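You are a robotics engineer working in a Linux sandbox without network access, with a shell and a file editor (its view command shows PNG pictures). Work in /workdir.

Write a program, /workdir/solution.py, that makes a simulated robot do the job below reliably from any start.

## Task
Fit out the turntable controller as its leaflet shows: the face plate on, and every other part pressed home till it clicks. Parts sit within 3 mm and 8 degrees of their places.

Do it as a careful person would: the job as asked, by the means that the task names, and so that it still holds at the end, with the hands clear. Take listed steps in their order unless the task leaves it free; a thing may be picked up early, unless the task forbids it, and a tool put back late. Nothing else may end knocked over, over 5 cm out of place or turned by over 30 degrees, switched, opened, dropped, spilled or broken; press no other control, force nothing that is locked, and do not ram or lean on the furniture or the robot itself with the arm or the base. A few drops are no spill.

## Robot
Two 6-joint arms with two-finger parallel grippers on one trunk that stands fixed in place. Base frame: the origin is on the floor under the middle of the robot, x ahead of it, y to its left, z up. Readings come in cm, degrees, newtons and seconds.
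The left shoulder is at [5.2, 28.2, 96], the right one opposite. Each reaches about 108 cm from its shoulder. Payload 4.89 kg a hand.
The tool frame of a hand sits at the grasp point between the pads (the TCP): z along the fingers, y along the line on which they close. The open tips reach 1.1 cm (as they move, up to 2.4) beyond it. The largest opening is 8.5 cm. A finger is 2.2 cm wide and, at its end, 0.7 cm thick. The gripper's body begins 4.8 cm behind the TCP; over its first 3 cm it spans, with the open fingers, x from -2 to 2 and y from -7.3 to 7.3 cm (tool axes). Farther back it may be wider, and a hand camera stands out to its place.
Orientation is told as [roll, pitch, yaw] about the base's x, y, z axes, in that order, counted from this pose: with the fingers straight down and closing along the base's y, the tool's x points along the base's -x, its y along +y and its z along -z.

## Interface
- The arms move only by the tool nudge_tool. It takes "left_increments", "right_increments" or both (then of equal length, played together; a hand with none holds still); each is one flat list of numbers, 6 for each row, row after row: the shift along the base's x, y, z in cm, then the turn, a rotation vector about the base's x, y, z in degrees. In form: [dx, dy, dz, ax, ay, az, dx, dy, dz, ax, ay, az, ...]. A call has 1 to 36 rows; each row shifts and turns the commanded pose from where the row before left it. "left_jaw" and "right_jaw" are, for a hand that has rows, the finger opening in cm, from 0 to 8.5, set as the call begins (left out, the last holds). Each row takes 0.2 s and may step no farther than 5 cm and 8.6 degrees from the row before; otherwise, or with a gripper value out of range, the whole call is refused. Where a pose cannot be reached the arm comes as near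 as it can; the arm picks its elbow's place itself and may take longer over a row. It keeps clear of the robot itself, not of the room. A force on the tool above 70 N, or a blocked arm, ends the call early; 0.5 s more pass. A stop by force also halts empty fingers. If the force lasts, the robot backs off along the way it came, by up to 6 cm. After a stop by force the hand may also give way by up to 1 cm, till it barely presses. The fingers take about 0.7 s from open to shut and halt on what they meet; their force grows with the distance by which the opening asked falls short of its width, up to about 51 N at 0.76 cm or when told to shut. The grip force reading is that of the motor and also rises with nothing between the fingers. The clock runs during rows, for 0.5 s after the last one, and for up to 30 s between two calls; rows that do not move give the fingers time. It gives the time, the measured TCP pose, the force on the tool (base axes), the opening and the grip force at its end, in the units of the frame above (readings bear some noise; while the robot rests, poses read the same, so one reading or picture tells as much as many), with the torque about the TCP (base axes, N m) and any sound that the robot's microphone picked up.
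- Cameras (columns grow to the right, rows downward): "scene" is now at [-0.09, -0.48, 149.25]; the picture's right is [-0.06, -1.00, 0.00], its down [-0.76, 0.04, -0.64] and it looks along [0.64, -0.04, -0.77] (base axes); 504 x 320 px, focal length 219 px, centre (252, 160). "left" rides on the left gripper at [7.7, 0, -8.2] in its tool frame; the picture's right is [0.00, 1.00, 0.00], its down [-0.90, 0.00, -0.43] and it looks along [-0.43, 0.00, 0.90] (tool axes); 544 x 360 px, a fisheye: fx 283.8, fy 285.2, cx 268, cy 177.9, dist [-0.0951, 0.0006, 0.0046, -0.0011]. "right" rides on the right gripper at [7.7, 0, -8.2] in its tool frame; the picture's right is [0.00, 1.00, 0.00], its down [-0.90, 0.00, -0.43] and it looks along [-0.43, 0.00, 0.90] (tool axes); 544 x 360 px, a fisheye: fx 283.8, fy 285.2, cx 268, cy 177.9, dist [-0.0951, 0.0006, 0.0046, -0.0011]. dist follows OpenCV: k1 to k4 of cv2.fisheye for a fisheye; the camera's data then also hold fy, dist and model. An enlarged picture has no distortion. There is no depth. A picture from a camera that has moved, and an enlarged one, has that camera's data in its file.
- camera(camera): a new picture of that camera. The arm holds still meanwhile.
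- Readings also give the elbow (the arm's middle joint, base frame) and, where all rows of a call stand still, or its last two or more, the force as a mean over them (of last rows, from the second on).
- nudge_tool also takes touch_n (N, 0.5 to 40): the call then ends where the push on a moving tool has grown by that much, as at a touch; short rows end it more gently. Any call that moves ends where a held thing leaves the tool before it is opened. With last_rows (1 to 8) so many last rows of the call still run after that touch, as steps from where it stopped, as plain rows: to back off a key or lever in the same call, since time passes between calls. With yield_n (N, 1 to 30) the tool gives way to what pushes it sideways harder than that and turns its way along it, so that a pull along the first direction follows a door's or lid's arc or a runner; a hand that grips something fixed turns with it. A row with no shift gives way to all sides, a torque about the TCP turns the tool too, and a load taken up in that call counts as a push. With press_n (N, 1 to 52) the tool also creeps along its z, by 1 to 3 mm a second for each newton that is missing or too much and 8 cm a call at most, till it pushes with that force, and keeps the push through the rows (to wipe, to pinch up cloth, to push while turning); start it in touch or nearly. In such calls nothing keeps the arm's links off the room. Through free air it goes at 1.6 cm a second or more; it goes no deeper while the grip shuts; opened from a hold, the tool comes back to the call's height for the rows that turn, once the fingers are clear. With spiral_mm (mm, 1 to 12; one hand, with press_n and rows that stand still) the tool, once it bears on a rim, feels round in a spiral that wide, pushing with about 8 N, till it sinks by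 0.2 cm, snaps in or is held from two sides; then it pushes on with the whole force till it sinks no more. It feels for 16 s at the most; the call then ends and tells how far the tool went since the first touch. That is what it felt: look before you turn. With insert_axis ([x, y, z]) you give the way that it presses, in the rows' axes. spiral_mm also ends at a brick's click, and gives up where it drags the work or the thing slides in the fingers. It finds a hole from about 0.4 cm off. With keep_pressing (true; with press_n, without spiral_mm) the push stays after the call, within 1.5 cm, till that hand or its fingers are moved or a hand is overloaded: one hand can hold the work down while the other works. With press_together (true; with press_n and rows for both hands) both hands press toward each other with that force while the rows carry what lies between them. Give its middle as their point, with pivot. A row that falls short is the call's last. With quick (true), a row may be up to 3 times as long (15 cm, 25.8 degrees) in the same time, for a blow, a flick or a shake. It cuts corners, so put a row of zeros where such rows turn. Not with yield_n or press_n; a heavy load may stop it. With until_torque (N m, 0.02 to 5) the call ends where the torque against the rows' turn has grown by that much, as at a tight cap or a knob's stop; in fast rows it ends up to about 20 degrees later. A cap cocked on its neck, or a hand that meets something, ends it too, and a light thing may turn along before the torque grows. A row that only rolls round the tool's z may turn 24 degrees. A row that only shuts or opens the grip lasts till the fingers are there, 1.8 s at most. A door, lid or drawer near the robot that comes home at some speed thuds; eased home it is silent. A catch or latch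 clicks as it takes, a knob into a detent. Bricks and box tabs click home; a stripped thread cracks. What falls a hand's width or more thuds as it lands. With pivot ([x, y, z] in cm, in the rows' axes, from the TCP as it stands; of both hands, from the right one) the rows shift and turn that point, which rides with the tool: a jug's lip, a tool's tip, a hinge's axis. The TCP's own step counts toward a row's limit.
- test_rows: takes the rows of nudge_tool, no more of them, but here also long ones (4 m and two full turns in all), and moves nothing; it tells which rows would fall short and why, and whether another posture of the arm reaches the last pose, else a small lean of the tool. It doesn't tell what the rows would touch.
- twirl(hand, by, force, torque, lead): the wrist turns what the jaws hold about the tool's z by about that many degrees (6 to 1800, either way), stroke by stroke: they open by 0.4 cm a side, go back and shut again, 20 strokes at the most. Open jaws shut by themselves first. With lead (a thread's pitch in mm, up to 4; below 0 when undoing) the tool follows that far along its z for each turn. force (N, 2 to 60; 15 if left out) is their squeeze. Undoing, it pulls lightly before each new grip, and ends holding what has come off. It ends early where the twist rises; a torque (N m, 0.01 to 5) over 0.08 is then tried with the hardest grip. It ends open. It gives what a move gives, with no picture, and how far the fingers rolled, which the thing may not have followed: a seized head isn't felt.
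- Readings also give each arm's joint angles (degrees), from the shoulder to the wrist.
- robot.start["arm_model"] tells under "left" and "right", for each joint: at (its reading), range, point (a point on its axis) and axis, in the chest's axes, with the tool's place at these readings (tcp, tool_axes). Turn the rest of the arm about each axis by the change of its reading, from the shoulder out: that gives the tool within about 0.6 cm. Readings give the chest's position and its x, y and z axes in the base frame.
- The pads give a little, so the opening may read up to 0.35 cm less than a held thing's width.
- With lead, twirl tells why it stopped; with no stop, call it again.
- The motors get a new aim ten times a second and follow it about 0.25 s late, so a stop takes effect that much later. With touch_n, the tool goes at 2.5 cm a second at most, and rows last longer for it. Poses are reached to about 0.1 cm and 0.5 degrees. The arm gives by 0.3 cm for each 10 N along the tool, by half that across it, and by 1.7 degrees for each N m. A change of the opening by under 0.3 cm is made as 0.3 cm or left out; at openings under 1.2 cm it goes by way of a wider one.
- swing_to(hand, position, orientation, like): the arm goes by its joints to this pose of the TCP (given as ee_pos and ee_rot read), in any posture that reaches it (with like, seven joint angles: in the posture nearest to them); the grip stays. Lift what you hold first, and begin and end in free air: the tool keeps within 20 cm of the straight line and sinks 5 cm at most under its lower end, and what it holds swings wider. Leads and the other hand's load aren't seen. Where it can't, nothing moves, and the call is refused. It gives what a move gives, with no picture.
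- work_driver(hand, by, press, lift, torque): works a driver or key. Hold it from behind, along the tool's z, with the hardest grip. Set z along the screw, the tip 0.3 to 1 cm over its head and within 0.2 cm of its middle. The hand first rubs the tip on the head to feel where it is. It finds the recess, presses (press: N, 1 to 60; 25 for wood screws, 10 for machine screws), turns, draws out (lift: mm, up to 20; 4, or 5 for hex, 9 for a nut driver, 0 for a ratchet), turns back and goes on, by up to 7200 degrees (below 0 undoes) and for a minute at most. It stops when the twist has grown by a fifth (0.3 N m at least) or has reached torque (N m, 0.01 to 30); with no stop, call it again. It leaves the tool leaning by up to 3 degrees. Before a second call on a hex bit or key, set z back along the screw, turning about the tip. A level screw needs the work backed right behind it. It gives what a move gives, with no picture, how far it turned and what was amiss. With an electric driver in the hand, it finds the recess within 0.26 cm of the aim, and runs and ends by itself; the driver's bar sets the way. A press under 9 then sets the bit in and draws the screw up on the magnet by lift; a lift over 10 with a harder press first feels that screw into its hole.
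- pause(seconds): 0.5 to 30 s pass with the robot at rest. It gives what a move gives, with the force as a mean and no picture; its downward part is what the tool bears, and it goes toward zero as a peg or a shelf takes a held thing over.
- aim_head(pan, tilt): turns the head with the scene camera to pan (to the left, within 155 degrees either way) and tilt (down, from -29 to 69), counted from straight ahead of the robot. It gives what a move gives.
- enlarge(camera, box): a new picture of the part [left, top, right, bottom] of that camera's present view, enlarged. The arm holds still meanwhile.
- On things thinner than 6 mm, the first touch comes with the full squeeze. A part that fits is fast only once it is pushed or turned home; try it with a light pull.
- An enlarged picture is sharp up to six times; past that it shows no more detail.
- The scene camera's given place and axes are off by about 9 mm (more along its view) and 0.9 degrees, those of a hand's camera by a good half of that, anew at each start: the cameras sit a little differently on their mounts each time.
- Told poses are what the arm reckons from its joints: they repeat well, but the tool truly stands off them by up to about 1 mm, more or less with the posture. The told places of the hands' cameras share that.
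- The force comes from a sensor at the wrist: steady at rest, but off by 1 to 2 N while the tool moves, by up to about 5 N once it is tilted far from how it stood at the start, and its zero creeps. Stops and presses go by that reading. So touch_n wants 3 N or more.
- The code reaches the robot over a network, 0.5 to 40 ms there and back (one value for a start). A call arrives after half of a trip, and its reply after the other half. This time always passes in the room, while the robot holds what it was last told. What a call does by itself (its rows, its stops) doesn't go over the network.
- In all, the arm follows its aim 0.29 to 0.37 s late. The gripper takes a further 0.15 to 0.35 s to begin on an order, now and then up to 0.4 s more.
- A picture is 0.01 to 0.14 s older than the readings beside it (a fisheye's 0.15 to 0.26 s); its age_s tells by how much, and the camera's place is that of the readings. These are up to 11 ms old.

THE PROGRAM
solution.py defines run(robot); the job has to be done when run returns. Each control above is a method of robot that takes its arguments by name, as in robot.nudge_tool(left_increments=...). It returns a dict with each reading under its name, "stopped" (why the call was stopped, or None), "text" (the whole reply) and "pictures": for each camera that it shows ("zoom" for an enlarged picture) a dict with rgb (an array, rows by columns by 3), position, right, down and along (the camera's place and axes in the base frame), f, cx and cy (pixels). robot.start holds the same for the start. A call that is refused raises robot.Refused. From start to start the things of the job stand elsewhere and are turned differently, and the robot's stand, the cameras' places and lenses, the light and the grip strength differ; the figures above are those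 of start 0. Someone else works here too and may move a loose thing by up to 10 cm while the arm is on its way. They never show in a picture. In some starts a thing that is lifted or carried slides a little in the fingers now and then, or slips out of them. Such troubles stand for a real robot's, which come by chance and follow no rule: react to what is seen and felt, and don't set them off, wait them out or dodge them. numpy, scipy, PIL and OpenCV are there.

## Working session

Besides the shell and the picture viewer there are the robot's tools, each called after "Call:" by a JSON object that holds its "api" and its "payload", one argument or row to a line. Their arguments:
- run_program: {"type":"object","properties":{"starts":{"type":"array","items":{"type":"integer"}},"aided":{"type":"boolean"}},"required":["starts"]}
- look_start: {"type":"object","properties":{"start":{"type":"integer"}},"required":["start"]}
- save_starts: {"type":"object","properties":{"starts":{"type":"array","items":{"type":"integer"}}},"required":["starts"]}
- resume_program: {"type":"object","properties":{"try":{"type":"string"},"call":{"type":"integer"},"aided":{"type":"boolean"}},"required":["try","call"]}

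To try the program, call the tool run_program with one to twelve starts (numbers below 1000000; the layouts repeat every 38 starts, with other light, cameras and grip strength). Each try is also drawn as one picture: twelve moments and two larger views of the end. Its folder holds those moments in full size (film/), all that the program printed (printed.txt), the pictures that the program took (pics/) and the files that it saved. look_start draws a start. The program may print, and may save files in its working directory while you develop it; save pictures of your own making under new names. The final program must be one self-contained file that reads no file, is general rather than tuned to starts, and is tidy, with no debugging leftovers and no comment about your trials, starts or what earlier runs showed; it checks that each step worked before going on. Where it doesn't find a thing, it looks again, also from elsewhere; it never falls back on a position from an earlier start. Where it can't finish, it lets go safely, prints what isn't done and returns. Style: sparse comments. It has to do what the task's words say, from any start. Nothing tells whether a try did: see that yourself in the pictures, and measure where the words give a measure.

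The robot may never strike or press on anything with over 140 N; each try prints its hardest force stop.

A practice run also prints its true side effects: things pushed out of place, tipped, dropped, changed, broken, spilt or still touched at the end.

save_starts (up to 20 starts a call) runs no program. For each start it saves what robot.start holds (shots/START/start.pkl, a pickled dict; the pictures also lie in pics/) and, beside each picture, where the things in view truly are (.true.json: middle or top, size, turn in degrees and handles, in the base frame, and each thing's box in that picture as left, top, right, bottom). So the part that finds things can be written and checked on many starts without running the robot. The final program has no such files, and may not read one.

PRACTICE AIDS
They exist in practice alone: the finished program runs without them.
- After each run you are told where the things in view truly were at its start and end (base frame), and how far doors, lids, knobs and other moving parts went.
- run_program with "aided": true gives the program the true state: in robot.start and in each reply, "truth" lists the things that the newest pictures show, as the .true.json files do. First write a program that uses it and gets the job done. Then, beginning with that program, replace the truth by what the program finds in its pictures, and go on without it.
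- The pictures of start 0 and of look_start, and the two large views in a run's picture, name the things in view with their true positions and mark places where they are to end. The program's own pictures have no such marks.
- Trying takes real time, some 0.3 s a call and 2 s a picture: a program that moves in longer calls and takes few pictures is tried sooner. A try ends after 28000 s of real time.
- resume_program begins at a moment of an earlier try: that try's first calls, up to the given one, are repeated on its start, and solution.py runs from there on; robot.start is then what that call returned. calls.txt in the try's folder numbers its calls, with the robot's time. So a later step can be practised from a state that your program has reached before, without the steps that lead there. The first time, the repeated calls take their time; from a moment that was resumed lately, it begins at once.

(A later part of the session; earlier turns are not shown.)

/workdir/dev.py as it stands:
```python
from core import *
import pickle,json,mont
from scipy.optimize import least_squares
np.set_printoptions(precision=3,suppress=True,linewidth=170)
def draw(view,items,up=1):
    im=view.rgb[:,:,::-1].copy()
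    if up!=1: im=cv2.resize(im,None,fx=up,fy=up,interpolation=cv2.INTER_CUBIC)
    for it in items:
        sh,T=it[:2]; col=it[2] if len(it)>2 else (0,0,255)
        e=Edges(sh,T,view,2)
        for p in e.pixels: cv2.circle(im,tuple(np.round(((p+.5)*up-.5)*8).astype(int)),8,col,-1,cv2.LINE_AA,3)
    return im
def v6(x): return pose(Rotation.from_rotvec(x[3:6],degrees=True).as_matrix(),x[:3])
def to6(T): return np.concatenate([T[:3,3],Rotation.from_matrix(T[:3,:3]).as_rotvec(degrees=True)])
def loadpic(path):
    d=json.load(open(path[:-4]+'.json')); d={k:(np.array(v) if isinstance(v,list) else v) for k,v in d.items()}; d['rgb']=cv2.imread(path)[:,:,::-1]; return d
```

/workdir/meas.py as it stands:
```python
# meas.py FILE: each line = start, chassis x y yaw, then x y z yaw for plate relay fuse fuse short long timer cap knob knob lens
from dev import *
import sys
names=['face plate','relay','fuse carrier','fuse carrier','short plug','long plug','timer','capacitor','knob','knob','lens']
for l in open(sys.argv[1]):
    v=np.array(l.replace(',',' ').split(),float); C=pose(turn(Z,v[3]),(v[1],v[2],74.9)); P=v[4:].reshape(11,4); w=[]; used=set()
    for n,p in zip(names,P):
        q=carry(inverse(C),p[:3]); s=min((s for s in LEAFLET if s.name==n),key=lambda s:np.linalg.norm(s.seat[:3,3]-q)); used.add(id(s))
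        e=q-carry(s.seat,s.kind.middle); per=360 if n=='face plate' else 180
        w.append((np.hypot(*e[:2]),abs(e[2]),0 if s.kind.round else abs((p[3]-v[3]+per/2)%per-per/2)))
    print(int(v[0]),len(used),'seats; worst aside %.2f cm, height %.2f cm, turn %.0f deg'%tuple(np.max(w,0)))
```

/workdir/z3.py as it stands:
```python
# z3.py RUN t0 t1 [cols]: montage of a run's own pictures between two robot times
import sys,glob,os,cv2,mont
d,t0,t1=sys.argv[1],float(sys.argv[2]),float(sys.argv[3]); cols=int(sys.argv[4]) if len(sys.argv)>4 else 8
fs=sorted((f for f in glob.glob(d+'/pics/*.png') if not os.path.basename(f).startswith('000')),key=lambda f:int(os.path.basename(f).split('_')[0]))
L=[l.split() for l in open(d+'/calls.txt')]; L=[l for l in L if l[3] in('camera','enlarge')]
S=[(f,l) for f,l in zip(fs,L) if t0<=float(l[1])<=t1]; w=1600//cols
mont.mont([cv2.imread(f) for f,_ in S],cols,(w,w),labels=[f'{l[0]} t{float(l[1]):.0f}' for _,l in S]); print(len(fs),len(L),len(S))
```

Call:
{"api": "run_program", "payload": {
  "starts": [20011,20022,20033,20044,20055,20066,20077,20088,20099,20110,20121,20132]
}}

```text
start 20011: the program ran to its end; ended at 1267 s after 758 calls; force stops 0; side effects: none; picture: runs/036_start20011/film.png
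truly, at the start (base frame, cm): controller chassis middle [80.2, 0.3, 78.0], turned -46.0 degrees; face plate middle [52.5, 11.2, 75.6], turned 134.0 degrees; orange relay middle [75.4, 19.7, 76.0], turned 159.0 degrees; fuse carrier middle [86.6, -21.0, 75.5], turned -169.0 degrees; fuse carrier middle [98.0, -1.1, 75.5], turned 178.0 degrees; short terminal plug middle [66.7, 13.6, 75.5], turned -178.0 degrees; long terminal plug middle [59.3, 15.6, 75.5], turned 55.0 degrees; timer module middle [88.4, -27.1, 75.6], turned 36.0 degrees; round capacitor middle [72.3, 16.3, 76.1], turned -12.0 degrees; fluted knob middle [93.2, 1.2, 75.7], turned 117.0 degrees; fluted knob middle [77.1, -15.1, 75.7], turned 59.0 degrees; red lamp lens middle [88.8, -15.9, 75.7], turned 133.0 degrees; purple cloth middle [77.1, 36.4, 75.6], its own corners [[69.6, 46.1, 74.1], [81.7, 40.6, 74.1], [77.2, 26.2, 74.1], [74.1, 26.9, 74.1]], 26% lying open; blue work board middle [78.7, -1.1, 74.4], turned -46.0 degrees
truly, at the end (base frame, cm): controller chassis middle [80.2, 0.3, 78.0], turned -46.0 degrees; face plate middle [76.9, -2.9, 79.0], turned -46.0 degrees; orange relay middle [78.4, 8.8, 79.8], turned 134.0 degrees; fuse carrier middle [88.2, -1.4, 78.9], turned 133.0 degrees; fuse carrier middle [85.1, 1.9, 78.9], turned 134.0 degrees; short terminal plug middle [75.4, 5.9, 78.9], turned 134.0 degrees; long terminal plug middle [79.0, 2.1, 78.9], turned 133.0 degrees; timer module middle [84.0, -3.1, 79.3], turned 134.0 degrees; round capacitor middle [81.7, 5.3, 79.6], turned -101.0 degrees; fluted knob middle [72.6, 1.6, 80.7], turned 106.0 degrees; fluted knob middle [76.6, -2.6, 80.7], turned 68.0 degrees; red lamp lens middle [81.2, -7.4, 80.6], turned 140.0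 degrees
All parts are fitted.

start 20022: the program ran to its end; ended at 1135 s after 763 calls; force stops 0; side effects: none; picture: runs/036_start20022/film.png
truly, at the start (base frame, cm): controller chassis middle [46.3, -40.8, 78.0], turned -88.0 degrees; face plate middle [34.1, -22.2, 75.6], turned -88.0 degrees; orange relay middle [53.4, -22.1, 76.0], turned 7.0 degrees; fuse carrier middle [33.0, -52.9, 75.5], turned -96.0 degrees; fuse carrier middle [39.2, -68.1, 75.5], turned -149.0 degrees; short terminal plug middle [34.4, -36.2, 75.5], turned 112.0 degrees; long terminal plug middle [56.0, -28.6, 75.5], turned 49.0 degrees; timer module middle [51.1, -56.3, 75.6], turned 131.0 degrees; round capacitor middle [40.0, -18.9, 76.1], turned 15.0 degrees; fluted knob middle [31.5, -64.0, 75.7], turned -18.0 degrees; fluted knob middle [29.7, -48.2, 75.7], turned -42.0 degrees; red lamp lens middle [56.4, -68.1, 75.7], turned -63.0 degrees; purple cloth middle [70.2, -13.8, 75.6], its own corners [[71.8, -1.6, 74.1], [76.5, -14.1, 74.1], [63.2, -21.0, 74.1], [61.4, -18.3, 74.1]], 26% lying open
truly, at the end (base frame, cm): controller chassis middle [46.3, -40.7, 78.0], turned -88.0 degrees; face plate middle [41.7, -40.9, 79.0], turned -88.0 degrees; orange relay middle [50.7, -33.2, 79.8], turned 92.0 degrees; fuse carrier middle [51.0, -42.8, 78.9], turned -88.0 degrees; fuse carrier middle [51.2, -47.4, 79.0], turned -87.0 degrees; short terminal plug middle [46.5, -33.3, 78.9], turned 93.0 degrees; long terminal plug middle [46.7, -38.5, 78.9], turned 92.0 degrees; timer module middle [46.9, -45.7, 79.2], turned 92.0 degrees; round capacitor middle [50.8, -38.0, 79.7], turned -114.0 degrees; fluted knob middle [41.7, -40.5, 80.7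], turned 22.0 degrees; fluted knob middle [41.5, -34.7, 80.7], turned -14.0 degrees; red lamp lens middle [42.0, -47.1, 80.6], turned -57.0 degrees
All parts are fitted.

start 20033: the program ran to its end; ended at 1113 s after 748 calls; force stops 0; side effects: none; picture: runs/036_start20033/film.png
truly, at the start (base frame, cm): controller chassis middle [67.8, -3.3, 78.0], turned -46.0 degrees; face plate middle [46.3, 2.3, 75.6], turned -46.0 degrees; orange relay middle [63.9, 11.8, 76.0], turned 125.0 degrees; fuse carrier middle [94.2, -16.5, 75.5], turned 145.0 degrees; fuse carrier middle [81.0, -27.4, 75.5], turned 110.0 degrees; short terminal plug middle [50.6, 8.7, 75.5], turned 130.0 degrees; long terminal plug middle [56.2, 22.3, 75.5], turned -17.0 degrees; timer module middle [69.9, -28.8, 75.6], turned 142.0 degrees; round capacitor middle [58.8, 16.6, 76.1], turned -94.0 degrees; fluted knob middle [75.5, -32.6, 75.7], turned -71.0 degrees; fluted knob middle [90.9, -9.8, 75.7], turned 3.0 degrees; red lamp lens middle [87.7, -2.6, 74.8], turned -108.0 degrees; purple cloth middle [66.5, 32.8, 75.6], its own corners [[59.0, 42.5, 74.1], [71.1, 37.0, 74.1], [66.6, 22.7, 74.1], [63.5, 23.4, 74.1]], 26% lying open; blue work board middle [66.3, -4.6, 74.4], turned -46.0 degrees; controller leaflet middle [94.4, 10.4, 87.3], turned -48.0 degrees
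truly, at the end (base frame, cm): controller chassis middle [67.8, -3.2, 78.0], turned -46.0 degrees; face plate middle [64.6, -6.4, 79.0], turned -45.0 degrees; orange relay middle [65.9, 5.4, 79.8], turned 133.0 degrees; fuse carrier middle [75.8, -4.8, 78.9], turned 134.0 degrees; fuse carrier middle [72.7, -1.6, 78.9], turned 135.0 degrees; short terminal plug middle [62.9, 2.4, 78.9], turned 134.0 degrees; long terminal plug middle [66.6, -1.3, 78.9], turned -46.0 degrees; timer module middle [71.6, -6.5, 79.2], turned 135.0 degrees; round capacitor middle [69.3, 1.9, 79.6], turned -111.0 degrees; fluted knob middle [64.3, -6.1, 80.7], turned -43.0 degrees; fluted knob middle [60.2, -2.0, 80.7], turned 17.0 degrees; red lamp lens middle [68.9, -10.8, 80.6], turned -80.0 degrees; door lever middle [64.4, 87.2, 102.1], turned to -0.0 degrees (shut 0.0, open 40.0)
truly, parts that move: door lever turns from 0 (shut) to 40 (open) degrees: -0 at the start, -0 to -0 on the way, -0 at the end
All parts are fitted.

start 20044: the program ran to its end; ended at 1024 s after 716 calls; force stops 0; side effects: none; picture: runs/036_start20044/film.png
truly, at the start (base frame, cm): controller chassis middle [75.0, -5.0, 78.0], turned -46.0 degrees; face plate middle [51.5, 3.7, 75.6], turned 126.0 degrees; orange relay middle [65.3, 6.8, 76.0], turned -139.0 degrees; fuse carrier middle [73.1, -25.0, 75.5], turned -21.0 degrees; fuse carrier middle [90.2, -2.9, 75.5], turned 179.0 degrees; short terminal plug middle [56.8, 8.4, 75.5], turned 56.0 degrees; long terminal plug middle [60.7, 3.1, 75.5], turned 132.0 degrees; timer module middle [90.8, -16.4, 75.6], turned -6.0 degrees; round capacitor middle [58.3, 15.1, 76.1], turned -55.0 degrees; fluted knob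 middle [95.3, -23.0, 75.7], turned 44.0 degrees; fluted knob middle [72.3, -18.6, 75.7], turned -44.0 degrees; red lamp lens middle [75.7, -21.9, 75.7], turned 75.0 degrees; purple cloth middle [73.5, 32.8, 75.6], its own corners [[66.0, 42.5, 74.1], [78.2, 37.0, 74.1], [73.7, 22.7, 74.1], [70.5, 23.4, 74.1]], 26% lying open; blue work board middle [73.6, -6.3, 74.4], turned -46.0 degrees
truly, at the end (base frame, cm): controller chassis middle [75.1, -4.9, 78.0], turned -46.0 degrees; face plate middle [71.7, -8.1, 79.0], turned -46.0 degrees; orange relay middle [73.2, 3.6, 79.8], turned 133.0 degrees; fuse carrier middle [83.1, -6.7, 78.9], turned -47.0 degrees; fuse carrier middle [79.9, -3.4, 78.9], turned 134.0 degrees; short terminal plug middle [70.2, 0.7, 78.9], turned 133.0 degrees; long terminal plug middle [73.8, -3.1, 78.9], turned 134.0 degrees; timer module middle [78.8, -8.3, 79.2], turned -47.0 degrees; round capacitor middle [76.6, 0.1, 79.6], turned -72.0 degrees; fluted knob middle [67.5, -3.6, 80.7], turned 57.0 degrees; fluted knob middle [71.5, -7.8, 80.7], turned -29.0 degrees; red lamp lens middle [76.0, -12.6, 80.6], turned 75.0 degrees
The relay was not gripped; looking for it again.
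All parts are fitted.

start 20055: the program ran to its end; ended at 965 s after 664 calls; force stops 0; side effects: none; picture: runs/036_start20055/film.png
truly, at the start (base frame, cm): controller chassis middle [84.5, -6.7, 78.0], turned 55.0 degrees; face plate middle [54.9, 0.1, 75.6], turned -16.0 degrees; orange relay middle [73.2, 16.4, 76.0], turned -15.0 degrees; fuse carrier middle [74.1, -27.1, 75.2], turned -54.0 degrees; fuse carrier middle [85.7, -33.4, 75.5], turned -21.0 degrees; short terminal plug middle [62.6, 12.7, 75.5], turned -141.0 degrees; long terminal plug middle [81.0, 9.0, 75.5], turned 0.0 degrees; timer module middle [93.8, -26.0, 75.6], turned -6.0 degrees; round capacitor middle [69.9, 2.8, 76.1], turned -5.0 degrees; fluted knob middle [88.7, -23.1, 75.7], turned 163.0 degrees; blue work board middle [77.8, -8.5, 74.4], turned -45.0 degrees; purple cloth middle [77.1, 29.3, 75.6], its own corners [[69.6, 39.0, 74.1], [81.7, 33.5, 74.1], [77.2, 19.2, 74.1], [74.1, 19.8, 74.1]], 26% lying open
truly, at the end (base frame, cm): controller chassis middle [84.6, -6.7, 78.0], turned 55.0 degrees; face plate middle [88.3, -9.4, 79.0], turned 54.0 degrees; orange relay middle [76.5, -10.1, 79.8], turned 55.0 degrees; fuse carrier middle [84.8, 1.5, 78.9], turned 55.0 degrees; fuse carrier middle [82.1, -2.3, 78.9], turned -125.0 degrees; short terminal plug middle [80.0, -12.6, 78.9], turned -125.0 degrees; long terminal plug middle [82.9, -8.3, 79.0], turned 55.0 degrees; timer module middle [87.1, -2.4, 79.2], turned -125.0 degrees; round capacitor middle [79.3, -6.2, 79.7], turned -120.0 degrees; fluted knob middle [88.7, -23.1, 75.7], turned 163.0 degrees; fluted knob middle [111.9, -13.1, 74.8], turned -124.0 degrees;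 red lamp lens middle [94.5, -15.2, 75.7], turned 62.0 degrees
The knob was not gripped; looking for it again.
Stopped: GiveUp('the knob could not be fitted')
Not fitted: knob, knob, lens

start 20066: the program ran to its end; ended at 1108 s after 766 calls; force stops 0; side effects: none; picture: runs/036_start20066/film.png
truly, at the start (base frame, cm): controller chassis middle [65.1, 0.0, 78.0], turned -45.0 degrees; face plate middle [42.8, 15.8, 75.6], turned -42.0 degrees; orange relay middle [54.8, 28.3, 76.0], turned -18.0 degrees; fuse carrier middle [72.0, -27.1, 75.5], turned -36.0 degrees; fuse carrier middle [84.7, -15.6, 75.5], turned 74.0 degrees; short terminal plug middle [68.5, 10.0, 75.5], turned 52.0 degrees; long terminal plug middle [55.9, 12.1, 75.5], turned -65.0 degrees; timer module middle [89.6, -6.3, 75.6], turned 128.0 degrees; round capacitor middle [50.3, 24.7, 76.1], turned -149.0 degrees; fluted knob middle [93.8, -11.7, 75.7], turned 82.0 degrees; fluted knob middle [68.0, -16.0, 75.7], turned -75.0 degrees; red lamp lens middle [60.5, -16.2, 75.7], turned 19.0 degrees; purple cloth middle [62.9, 36.4, 75.6], its own corners [[55.4, 46.1, 74.1], [67.6, 40.6, 74.1], [63.1, 26.2, 74.1], [59.9, 26.9, 74.1]], 26% lying open; blue work board middle [63.6, -1.4, 74.4], turned -45.0 degrees; controller leaflet middle [95.5, 12.7, 87.3], turned -51.0 degrees
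truly, at the end (base frame, cm): controller chassis middle [65.1, 0.0, 78.0], turned -45.0 degrees; face plate middle [61.8, -3.2, 79.0], turned -45.0 degrees; orange relay middle [63.0, 8.5, 79.8], turned -45.0 degrees; fuse carrier middle [73.1, -1.5, 79.0], turned -45.0 degrees; fuse carrier middle [69.9, 1.8, 78.9], turned -45.0 degrees; short terminal plug middle [60.1, 5.6, 79.0], turned -45.0 degrees; long terminal plug middle [63.8, 1.9, 78.9], turned 136.0 degrees; timer module middle [68.9, -3.2, 79.3], turned 134.0 degrees; round capacitor middle [66.5, 5.1, 79.7], turned 150.0 degrees; fluted knob middle [61.5, -2.9, 80.7], turned 88.0 degrees; fluted knob middle [57.4, 1.2, 80.7], turned -56.0 degrees; red lamp lens middle [66.2, -7.6, 80.6], turned 20.0 degrees; door lever middle [60.9, 90.7, 102.1], turned to -0.0 degrees (shut 0.0, open 40.0)
truly, parts that move: door lever turns from 0 (shut) to 40 (open) degrees: -0 at the start, -0 to -0 on the way, -0 at the end
All parts are fitted.

start 20077: the program ran to its end; ended at 1140 s after 753 calls; force stops 0; side effects: none; picture: runs/036_start20077/film.png
truly, at the start (base frame, cm): controller chassis middle [78.8, -2.1, 78.0], turned -142.0 degrees; face plate middle [56.9, -2.2, 75.6], turned -44.0 degrees; orange relay middle [62.1, 0.6, 76.0], turned -8.0 degrees; fuse carrier middle [86.2, -27.7, 75.5], turned 27.0 degrees; fuse carrier middle [85.5, -38.7, 74.6], turned 136.0 degrees; short terminal plug middle [62.9, 11.7, 75.5], turned 50.0 degrees; long terminal plug middle [67.4, -12.0, 75.5], turned -38.0 degrees; timer module middle [92.1, -33.0, 75.6], turned -103.0 degrees; round capacitor middle [68.5, 7.2, 76.1], turned 72.0 degrees; fluted knob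 middle [85.7, -22.0, 75.7], turned 90.0 degrees; fluted knob middle [98.7, -10.1, 75.7], turned -60.0 degrees; red lamp lens middle [95.2, -1.6, 74.8], turned 162.0 degrees; purple cloth middle [77.1, 29.3, 75.6], its own corners [[69.6, 39.0, 74.1], [81.7, 33.5, 74.1], [77.2, 19.2, 74.1], [74.1, 19.8, 74.1]], 26% lying open; blue work board middle [77.2, -8.4, 74.4], turned -44.0 degrees
truly, at the end (base frame, cm): controller chassis middle [78.9, -2.1, 78.0], turned -142.0 degrees; face plate middle [76.0, 1.6, 79.0], turned -142.0 degrees; orange relay middle [87.5, -1.1, 79.8], turned -143.0 degrees; fuse carrier middle [80.0, -7.0, 78.9], turned -143.0 degrees; fuse carrier middle [76.3, -9.9, 78.9], turned -144.0 degrees; short terminal plug middle [84.9, 2.2, 78.9], turned 39.0 degrees; long terminal plug middle [80.8, -1.0, 78.9], turned 38.0 degrees; timer module middle [75.2, -5.4, 79.2], turned -142.0 degrees; round capacitor middle [83.7, -4.1, 79.7], turned -69.0 degrees; fluted knob middle [76.3, 1.8, 80.7], turned 103.0 degrees; fluted knob middle [80.9, 5.4, 80.7], turned -44.0 degrees; red lamp lens middle [71.1, -2.3, 80.6], turned -55.0 degrees
All parts are fitted.

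start 20088: the program ran to its end; ended at 1246 s after 780 calls; force stops 0; side effects: none; picture: runs/036_start20088/film.png
truly, at the start (base frame, cm): controller chassis middle [79.2, 0.0, 78.0], turned -45.0 degrees; face plate middle [57.5, 13.2, 75.6], turned -117.0 degrees; orange relay middle [70.7, 24.0, 76.0], turned -48.0 degrees; fuse carrier middle [99.2, -16.2, 75.5], turned 141.0 degrees; short terminal plug middle [58.5, 2.5, 75.5], turned -39.0 degrees; long terminal plug middle [85.0, 12.1, 75.5], turned 27.0 degrees; timer module middle [90.0, -9.1, 75.6], turned 8.0 degrees; round capacitor middle [75.4, 19.6, 76.1], turned -123.0 degrees; fluted knob middle [79.1, -16.5, 75.7], turned -17.0 degrees; red lamp lens middle [90.7, -24.7, 75.7], turned -127.0 degrees
truly, at the end (base frame, cm): controller chassis middle [79.3, 0.0, 78.0], turned -45.0 degrees; face plate middle [76.0, -3.3, 79.0], turned -45.0 degrees; orange relay middle [77.3, 8.6, 79.8], turned -45.0 degrees; fuse carrier middle [87.3, -1.5, 78.9], turned 134.0 degrees; fuse carrier middle [84.1, 1.8, 79.0], turned 135.0 degrees; short terminal plug middle [74.3, 5.6, 78.9], turned 134.0 degrees; long terminal plug middle [78.0, 1.9, 78.9], turned 135.0 degrees; timer module middle [83.0, -3.2, 79.3], turned 136.0 degrees; round capacitor middle [80.7, 5.1, 79.7], turned -135.0 degrees; fluted knob middle [71.6, 1.2, 80.7], turned 122.0 degrees; fluted knob middle [75.7, -2.9, 80.7], turned -6.0 degrees; red lamp lens middle [80.4, -7.6, 80.6], turned -118.0 degrees
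The fuse carrier was not gripped; looking for it again.
The fuse carrier was not gripped; looking for it again.
The timer was not gripped; looking for it again.
All parts are fitted.

start 20099: the program ran to its end; ended at 1016 s after 699 calls; force stops 0; side effects: none; picture: runs/036_start20099/film.png
truly, at the start (base frame, cm): controller chassis middle [72.4, 1.2, 78.0], turned -45.0 degrees; face plate middle [50.8, 6.4, 75.6], turned -45.0 degrees; orange relay middle [54.3, 21.3, 76.0], turned 77.0 degrees; fuse carrier middle [84.5, -17.2, 75.5], turned 59.0 degrees; fuse carrier middle [77.2, -20.9, 75.5], turned -106.0 degrees; short terminal plug middle [69.0, 19.8, 75.5], turned -37.0 degrees; long terminal plug middle [55.4, 13.8, 75.5], turned 10.0 degrees; timer module middle [67.6, -16.2, 75.6], turned 69.0 degrees; round capacitor middle [64.4, 15.0, 76.1], turned 13.0 degrees; fluted knob middle [80.4, -30.6, 75.7], turned 55.0 degrees; fluted knob middle [80.5, -25.3, 75.7], turned 46.0 degrees; red lamp lens middle [86.8, 2.5, 75.7], turned -109.0 degrees; blue work board middle [71.0, -0.3, 74.4], turned -45.0 degrees; purple cloth middle [70.0, 36.4, 75.6], its own corners [[62.5, 46.1, 74.1], [74.6, 40.6, 74.1], [70.2, 26.2, 74.1], [67.0, 26.9, 74.1]], 26% lying open
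truly, at the end (base frame, cm): controller chassis middle [72.5, 1.2, 78.0], turned -45.0 degrees; face plate middle [69.3, -2.0, 79.0], turned -45.0 degrees; orange relay middle [70.5, 9.7, 79.8], turned 135.0 degrees; fuse carrier middle [77.3, 2.9, 78.9], turned -43.0 degrees; fuse carrier middle [80.5, -0.3, 78.9], turned 135.0 degrees; short terminal plug middle [67.5, 6.7, 78.9], turned -45.0 degrees; long terminal plug middle [71.2, 3.1, 78.9], turned -45.0 degrees; timer module middle [76.3, -2.0, 79.2], turned 136.0 degrees; round capacitor middle [73.9, 6.3, 79.7], turned -87.0 degrees; fluted knob middle [69.0, -1.8, 80.7], turned 73.0 degrees; fluted knob middle [64.9, 2.3, 80.7], turned 75.0 degrees; red lamp lens middle [73.6, -6.4, 80.6], turned -123.0 degrees
All parts are fitted.

start 20110: the program ran to its end; ended at 1180 s after 823 calls; force stops 0; side effects: none; picture: runs/036_start20110/film.png
truly, at the start (base frame, cm): controller chassis middle [79.8, -8.8, 78.0], turned 49.0 degrees; face plate middle [51.2, -1.7, 75.6], turned -47.0 degrees; orange relay middle [61.1, 10.0, 76.0], turned 131.0 degrees; fuse carrier middle [82.7, -33.8, 75.5], turned 95.0 degrees; fuse carrier middle [74.8, -33.3, 75.5], turned -162.0 degrees; short terminal plug middle [61.7, 20.2, 75.5], turned -140.0 degrees; long terminal plug middle [68.2, 0.8, 75.5], turned -22.0 degrees; timer module middle [93.5, -21.4, 75.6], turned 71.0 degrees; round capacitor middle [60.1, -12.7, 76.1], turned -33.0 degrees; fluted knob middle [88.5, -15.9, 75.7], turned 121.0 degrees; fluted knob middle [83.9, -21.1, 75.7], turned 96.0 degrees; red lamp lens middle [67.8, -25.0, 75.7], turned 93.0 degrees; purple cloth middle [70.0, 29.3, 75.6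], its own corners [[62.5, 39.0, 74.1], [74.6, 33.5, 74.1], [70.2, 19.2, 74.1], [67.0, 19.8, 74.1]], 26% lying open; blue work board middle [71.1, -9.0, 74.4], turned -47.0 degrees
truly, at the end (base frame, cm): controller chassis middle [79.9, -8.7, 78.0], turned 49.0 degrees; face plate middle [83.3, -11.7, 79.0], turned 49.0 degrees; orange relay middle [71.5, -11.2, 79.8], turned -131.0 degrees; fuse carrier middle [77.9, -4.1, 78.9], turned 49.0 degrees; fuse carrier middle [80.9, -0.6, 78.9], turned -131.0 degrees; short terminal plug middle [74.7, -14.0, 78.9], turned -131.0 degrees; long terminal plug middle [78.1, -10.1, 78.9], turned 49.0 degrees; timer module middle [82.9, -4.7, 79.2], turned 49.0 degrees; round capacitor middle [74.7, -7.7, 79.7], turned 128.0 degrees; fluted knob middle [83.1, -12.1, 80.7], turned 126.0 degrees; fluted knob middle [79.2, -16.4, 80.7], turned 95.0 degrees; red lamp lens middle [87.4, -7.1, 80.6], turned 99.0 degrees
truly, parts that move: door lever turns from 0 (shut) to 40 (open) degrees: -0 at the start, -0 to -0 on the way, -0 at the end
The relay slipped out of the fingers; looking for it.
The relay was not gripped; looking for it again.
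The capacitor slipped out of the fingers; looking for it.
The long plug slipped out of the fingers; looking for it.
All parts are fitted.

start 20121: the program ran to its end; ended at 1235 s after 763 calls; force stops 0; side effects: none; picture: runs/036_start20121/film.png
truly, at the start (base frame, cm): controller chassis middle [76.1, 3.7, 78.0], turned 139.0 degrees; face plate middle [55.0, 6.7, 75.6], turned 139.0 degrees; orange relay middle [59.0, 17.4, 76.0], turned 36.0 degrees; fuse carrier middle [78.0, -15.2, 75.5], turned 20.0 degrees; fuse carrier middle [95.0, -11.2, 75.5], turned 63.0 degrees; short terminal plug middle [67.0, 22.4, 75.5], turned -68.0 degrees; long terminal plug middle [78.4, 16.3, 75.5], turned -45.0 degrees; timer module middle [83.3, -24.9, 75.6], turned 141.0 degrees; round capacitor middle [72.3, 22.6, 76.1], turned 11.0 degrees; fluted knob middle [79.6, -20.4, 75.7], turned -62.0 degrees; fluted knob middle [90.3, 10.9, 75.1], turned -49.0 degrees; red lamp lens middle [85.9, -15.0, 75.7], turned 111.0 degrees; blue work board middle [73.5, 4.1, 74.4], turned -44.0 degrees; purple cloth middle [73.5, 39.9, 75.6], its own corners [[66.0, 49.6, 74.1], [78.2, 44.1, 74.1], [73.7, 29.8, 74.1], [70.5, 30.4, 74.1]], 26% lying open
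truly, at the end (base frame, cm): controller chassis middle [76.1, 3.7, 78.0], turned 139.0 degrees; face plate middle [79.1, 7.1, 79.0], turned 139.0 degrees; orange relay middle [78.7, -4.7, 79.8], turned 140.0 degrees; fuse carrier middle [71.4, 1.7, 78.9], turned -41.0 degrees; fuse carrier middle [68.0, 4.7, 78.9], turned 139.0 degrees; short terminal plug middle [81.4, -1.4, 78.9], turned -41.0 degrees; long terminal plug middle [77.5, 1.9, 78.9], turned -41.0 degrees; timer module middle [72.1, 6.7, 79.3], turned 139.0 degrees; round capacitor middle [75.1, -1.5, 79.7], turned -43.0 degrees; fluted knob middle [79.4, 6.9, 80.7], turned -48.0 degrees; fluted knob middle [83.8, 3.1, 80.7], turned 34.0 degrees; red lamp lens middle [74.4, 11.2, 80.6], turned 137.0 degrees
All parts are fitted.

start 20132: the program ran to its end; ended at 1214 s after 775 calls; force stops 0; side effects: none; picture: runs/036_start20132/film.png
truly, at the start (base frame, cm): controller chassis middle [73.9, -1.7, 78.0], turned 138.0 degrees; face plate middle [55.7, 0.3, 75.6], turned -43.0 degrees; orange relay middle [56.8, 8.1, 76.0], turned -65.0 degrees; fuse carrier middle [95.4, -19.6, 75.5], turned -174.0 degrees; short terminal plug middle [69.4, 18.6, 75.5], turned 17.0 degrees; long terminal plug middle [65.0, 10.8, 75.5], turned -151.0 degrees; timer module middle [102.5, -12.0, 75.6], turned 54.0 degrees; round capacitor middle [61.2, 18.7, 76.1], turned 143.0 degrees; fluted knob middle [92.8, -16.0, 75.7], turned -124.0 degrees; fluted knob middle [82.1, -17.5, 75.7], turned -158.0 degrees; red lamp lens middle [69.0, -24.4, 74.9], turned 171.0 degrees; purple cloth middle [73.5, 32.8, 75.6], its own corners [[66.0, 42.5, 74.1], [78.2, 37.0, 74.1],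 [73.7, 22.7, 74.1], [70.5, 23.4, 74.1]], 26% lying open
truly, at the end (base frame, cm): controller chassis middle [74.0, -1.6, 78.0], turned 138.0 degrees; face plate middle [77.1, 1.8, 79.0], turned 138.0 degrees; orange relay middle [76.3, -10.0, 79.8], turned 138.0 degrees; fuse carrier middle [69.2, -3.5, 79.0], turned 137.0 degrees; fuse carrier middle [65.9, -0.5, 78.9], turned 137.0 degrees; short terminal plug middle [79.2, -6.9, 78.9], turned 138.0 degrees; long terminal plug middle [75.4, -3.4, 78.9], turned 138.0 degrees; timer module middle [70.0, 1.5, 79.2], turned 139.0 degrees; round capacitor middle [72.8, -6.8, 79.7], turned 152.0 degrees; fluted knob middle [77.4, 1.5, 80.7], turned -107.0 degrees; fluted knob middle [81.7, -2.4, 80.7], turned -144.0 degrees; red lamp lens middle [72.5, 6.0, 80.6], turned 105.0 degrees
The fuse carrier was not gripped; looking for it again.
All parts are fitted.
```

```bash
cd /workdir && cmp solution.py solution_036.py && cat > e036.txt <<'E'
20011 80.2 0.3 -46  76.9 -2.9 79.0 -46  78.4 8.8 79.8 134  88.2 -1.4 78.9 133  85.1 1.9 78.9 134  75.4 5.9 78.9 134  79.0 2.1 78.9 133  84.0 -3.1 79.3 134  81.7 5.3 79.6 -101  72.6 1.6 80.7 106  76.6 -2.6 80.7 68  81.2 -7.4 80.6 140
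20022 46.3 -40.7 -88  41.7 -40.9 79.0 -88  50.7 -33.2 79.8 92  51.0 -42.8 78.9 -88  51.2 -47.4 79.0 -87  46.5 -33.3 78.9 93  46.7 -38.5 78.9 92  46.9 -45.7 79.2 92  50.8 -38.0 79.7 -114  41.7 -40.5 80.7 22  41.5 -34.7 80.7 -14  42.0 -47.1 80.6 -57
20033 67.8 -3.2 -46  64.6 -6.4 79.0 -45  65.9 5.4 79.8 133  75.8 -4.8 78.9 134  72.7 -1.6 78.9 135  62.9 2.4 78.9 134  66.6 -1.3 78.9 -46  71.6 -6.5 79.2 135  69.3 1.9 79.6 -111  64.3 -6.1 80.7 -43  60.2 -2.0 80.7 17  68.9 -10.8 80.6 -80
20044 75.1 -4.9 -46  71.7 -8.1 79.0 -46  73.2 3.6 79.8 133  83.1 -6.7 78.9 -47  79.9 -3.4 78.9 134  70.2 0.7 78.9 133  73.8 -3.1 78.9 134  78.8 -8.3 79.2 -47  76.6 0.1 79.6 -72  67.5 -3.6 80.7 57  71.5 -7.8 80.7 -29  76.0 -12.6 80.6 75
20066 65.1 0.0 -45  61.8 -3.2 79.0 -45  63.0 8.5 79.8 -45  73.1 -1.5 79.0 -45  69.9 1.8 78.9 -45  60.1 5.6 79.0 -45  63.8 1.9 78.9 136  68.9 -3.2 79.3 134  66.5 5.1 79.7 150  61.5 -2.9 80.7 88  57.4 1.2 80.7 -56  66.2 -7.6 80.6 20
20077 78.9 -2.1 -142  76.0 1.6 79.0 -142  87.5 -1.1 79.8 -143  80.0 -7.0 78.9 -143  76.3 -9.9 78.9 -144  84.9 2.2 78.9 39  80.8 -1.0 78.9 38  75.2 -5.4 79.2 -142  83.7 -4.1 79.7 -69  76.3 1.8 80.7 103  80.9 5.4 80.7 -44  71.1 -2.3 80.6 -55
20088 79.3 0.0 -45  76.0 -3.3 79.0 -45  77.3 8.6 79.8 -45  87.3 -1.5 78.9 134  84.1 1.8 79.0 135  74.3 5.6 78.9 134  78.0 1.9 78.9 135  83.0 -3.2 79.3 136  80.7 5.1 79.7 -135  71.6 1.2 80.7 122  75.7 -2.9 80.7 -6  80.4 -7.6 80.6 -118
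20099 72.5 1.2 -45  69.3 -2.0 79.0 -45  70.5 9.7 79.8 135  77.3 2.9 78.9 -43  80.5 -0.3 78.9 135  67.5 6.7 78.9 -45  71.2 3.1 78.9 -45  76.3 -2.0 79.2 136  73.9 6.3 79.7 -87  69.0 -1.8 80.7 73  64.9 2.3 80.7 75  73.6 -6.4 80.6 -123
20110 79.9 -8.7 49  83.3 -11.7 79.0 49  71.5 -11.2 79.8 -131  77.9 -4.1 78.9 49  80.9 -0.6 78.9 -131  74.7 -14.0 78.9 -131  78.1 -10.1 78.9 49  82.9 -4.7 79.2 49  74.7 -7.7 79.7 128  83.1 -12.1 80.7 126  79.2 -16.4 80.7 95  87.4 -7.1 80.6 99
20121 76.1 3.7 139  79.1 7.1 79.0 139  78.7 -4.7 79.8 140  71.4 1.7 78.9 -41  68.0 4.7 78.9 139  81.4 -1.4 78.9 -41  77.5 1.9 78.9 -41  72.1 6.7 79.3 139  75.1 -1.5 79.7 -43  79.4 6.9 80.7 -48  83.8 3.1 80.7 34  74.4 11.2 80.6 137
20132 74.0 -1.6 138  77.1 1.8 79.0 138  76.3 -10.0 79.8 138  69.2 -3.5 79.0 137  65.9 -0.5 78.9 137  79.2 -6.9 78.9 138  75.4 -3.4 78.9 138  70.0 1.5 79.2 139  72.8 -6.8 79.7 152  77.4 1.5 80.7 -107  81.7 -2.4 80.7 -144  72.5 6.0 80.6 105
E
python3 meas.py e036.txt; python3 z3.py runs/036_start20055 735 970 8; awk '$2>770 {printf "%s:%d:%s ", $1,$2,substr($4,1,1)}' runs/036_start20055/calls.txt
```

```text
20011 11 seats; worst aside 0.09 cm, height 0.10 cm, turn 1 deg
20022 11 seats; worst aside 0.09 cm, height 0.10 cm, turn 1 deg
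20033 11 seats; worst aside 0.12 cm, height 0.05 cm, turn 1 deg
20044 11 seats; worst aside 0.12 cm, height 0.05 cm, turn 1 deg
20066 11 seats; worst aside 0.12 cm, height 0.10 cm, turn 1 deg
20077 11 seats; worst aside 0.10 cm, height 0.05 cm, turn 2 deg
20088 11 seats; worst aside 0.13 cm, height 0.10 cm, turn 1 deg
20099 11 seats; worst aside 0.08 cm, height 0.05 cm, turn 2 deg
20110 11 seats; worst aside 0.10 cm, height 0.05 cm, turn 0 deg
20121 11 seats; worst aside 0.08 cm, height 0.10 cm, turn 1 deg
20132 11 seats; worst aside 0.12 cm, height 0.10 cm, turn 1 deg
131 131 43
523:771:n 524:771:e 525:771:t 526:776:n 527:776:e 528:778:t 529:778:t 530:782:n 531:782:e 532:784:n 533:785:n 534:787:n 535:789:n 536:791:n 537:793:n 538:794:n 539:794:t 540:800:n 541:800:e 542:802:n 543:804:n 544:804:e 545:808:n 546:810:n 547:812:n 548:814:n 549:815:n 550:816:n 551:816:t 552:822:n 553:822:e 554:823:t 555:826:n 556:826:e 557:826:t 558:829:n 559:829:e 560:830:t 561:830:t 562:835:n 563:835:e 564:837:n 565:838:n 566:841:n 567:843:n 568:845:n 569:847:n 570:849:n 571:850:n 572:850:t 573:852:n 574:852:e 575:852:t 576:858:n 577:858:e 578:858:t 579:864:n 580:864:e 581:868:t 582:869:n 583:869:e 584:869:t 585:871:n 586:871:e 587:875:t 588:876:n 589:876:e 590:877:t 591:878:n 592:878:e 593:882:t 594:883:n 595:883:e 596:883:t 597:885:n 598:885:e 599:889:t 600:890:n 601:890:e 602:890:t 603:892:n 604:892:e 605:896:t 606:897:n 607:897:e 608:897:t 609:899:n 610:899:e 611:903:t 612:904:n 613:904:e 614:904:t 615:906:n 616:906:e 617:910:t 618:912:n 619:912:e 620:912:t 621:913:n 622:913:e 623:917:t 624:918:n 625:918:e 626:918:t 627:919:n 628:919:e 629:923:t 630:924:n 631:924:e 632:924:t 633:926:n 634:926:e 635:929:t 636:931:n 637:931:e 638:931:t 639:932:n 640:932:e 641:936:t 642:938:n 643:938:e 644:938:t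 645:939:n 646:939:e 647:943:t 648:944:n 649:944:e 650:944:t 651:946:n 652:946:e 653:950:t 654:951:n 655:951:e 656:951:t 657:952:n 658:952:e 659:954:n 660:957:n 661:962:n 662:963:n 663:964:n 664:964:n 
```

View /workdir/pics/m.png

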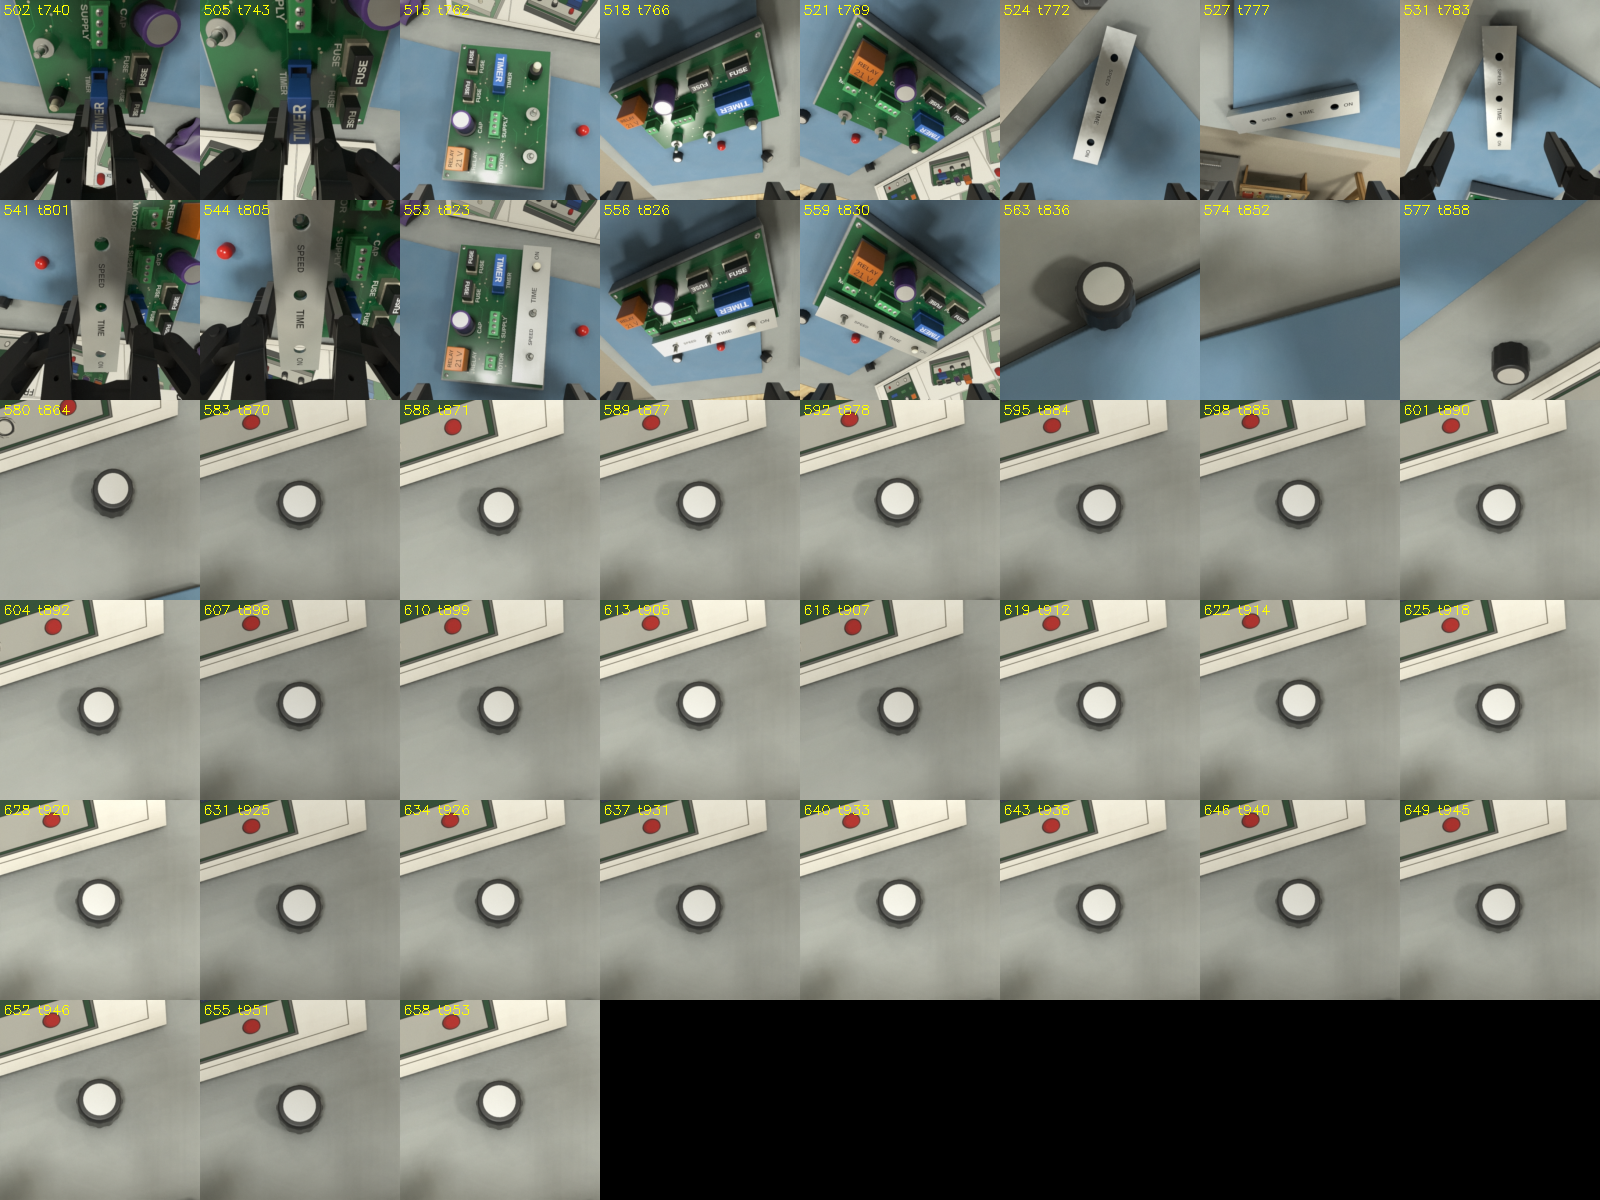

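```bash
cd /workdir && ls && cmp solution.py solution_036.py && wc -l solution.py src/*.py
```

```text
a1.pkl
a2.pkl
b0a.pkl
b0b.pkl
b1a.pkl
b1b.pkl
bench_parts.py
build.py
c1a.pkl
c1b.pkl
core.py
dev.py
ds.py
e021.txt
e030.txt
e036.txt
ed.py
g.pkl
g2.pkl
g3.pkl
g4.pkl
lg.py
lib0.py
meas.py
mix.py
mont.py
odd.py
pics
rp.py
runs
shots
simplan.py
solution.py
solution_021.py
solution_030.py
solution_036.py
src
src_v1
src_v2
src_v3
src_v4
src_v5
src_v6
src_v7
src_v8
src_v9
start0
t1.py
t2.py
t3.py
t4.py
t5.py
t6.py
t7.py
tab.py
tr.py
u1.py
u2.py
u3.py
u4.py
u5.py
u6.py
v1.py
v10.py
v11.py
v2.py
v3.py
v4.py
v5.py
v6.py
v7.py
v8.py
v9.py
w1.py
w2.py
w3.py
w4.py
w5.py
w6.py
x_data.py
x_drop.py
x_esc.py
x_job.py
x_log.py
x_look.py
x_mix.py
x_off.py
x_plate.py
x_plate2.py
x_plate3.py
x_probe.py
x_run.py
y1.py
y2.py
y3.py
y4.py
y5.py
z1.py
z2.py
z3.py
z4.py
z5.py
  2288 solution.py
    69 src/a_head.py
   119 src/b_shape.py
   137 src/c_view.py
   100 src/d_models.py
    74 src/e_arm.py
    91 src/f_room.py
    82 src/g_colour.py
   132 src/h_pose.py
   261 src/i_find.py
   121 src/j_hand.py
   381 src/k_bench.py
   321 src/l_plan.py
   393 src/m_work.py
  4569 total
```

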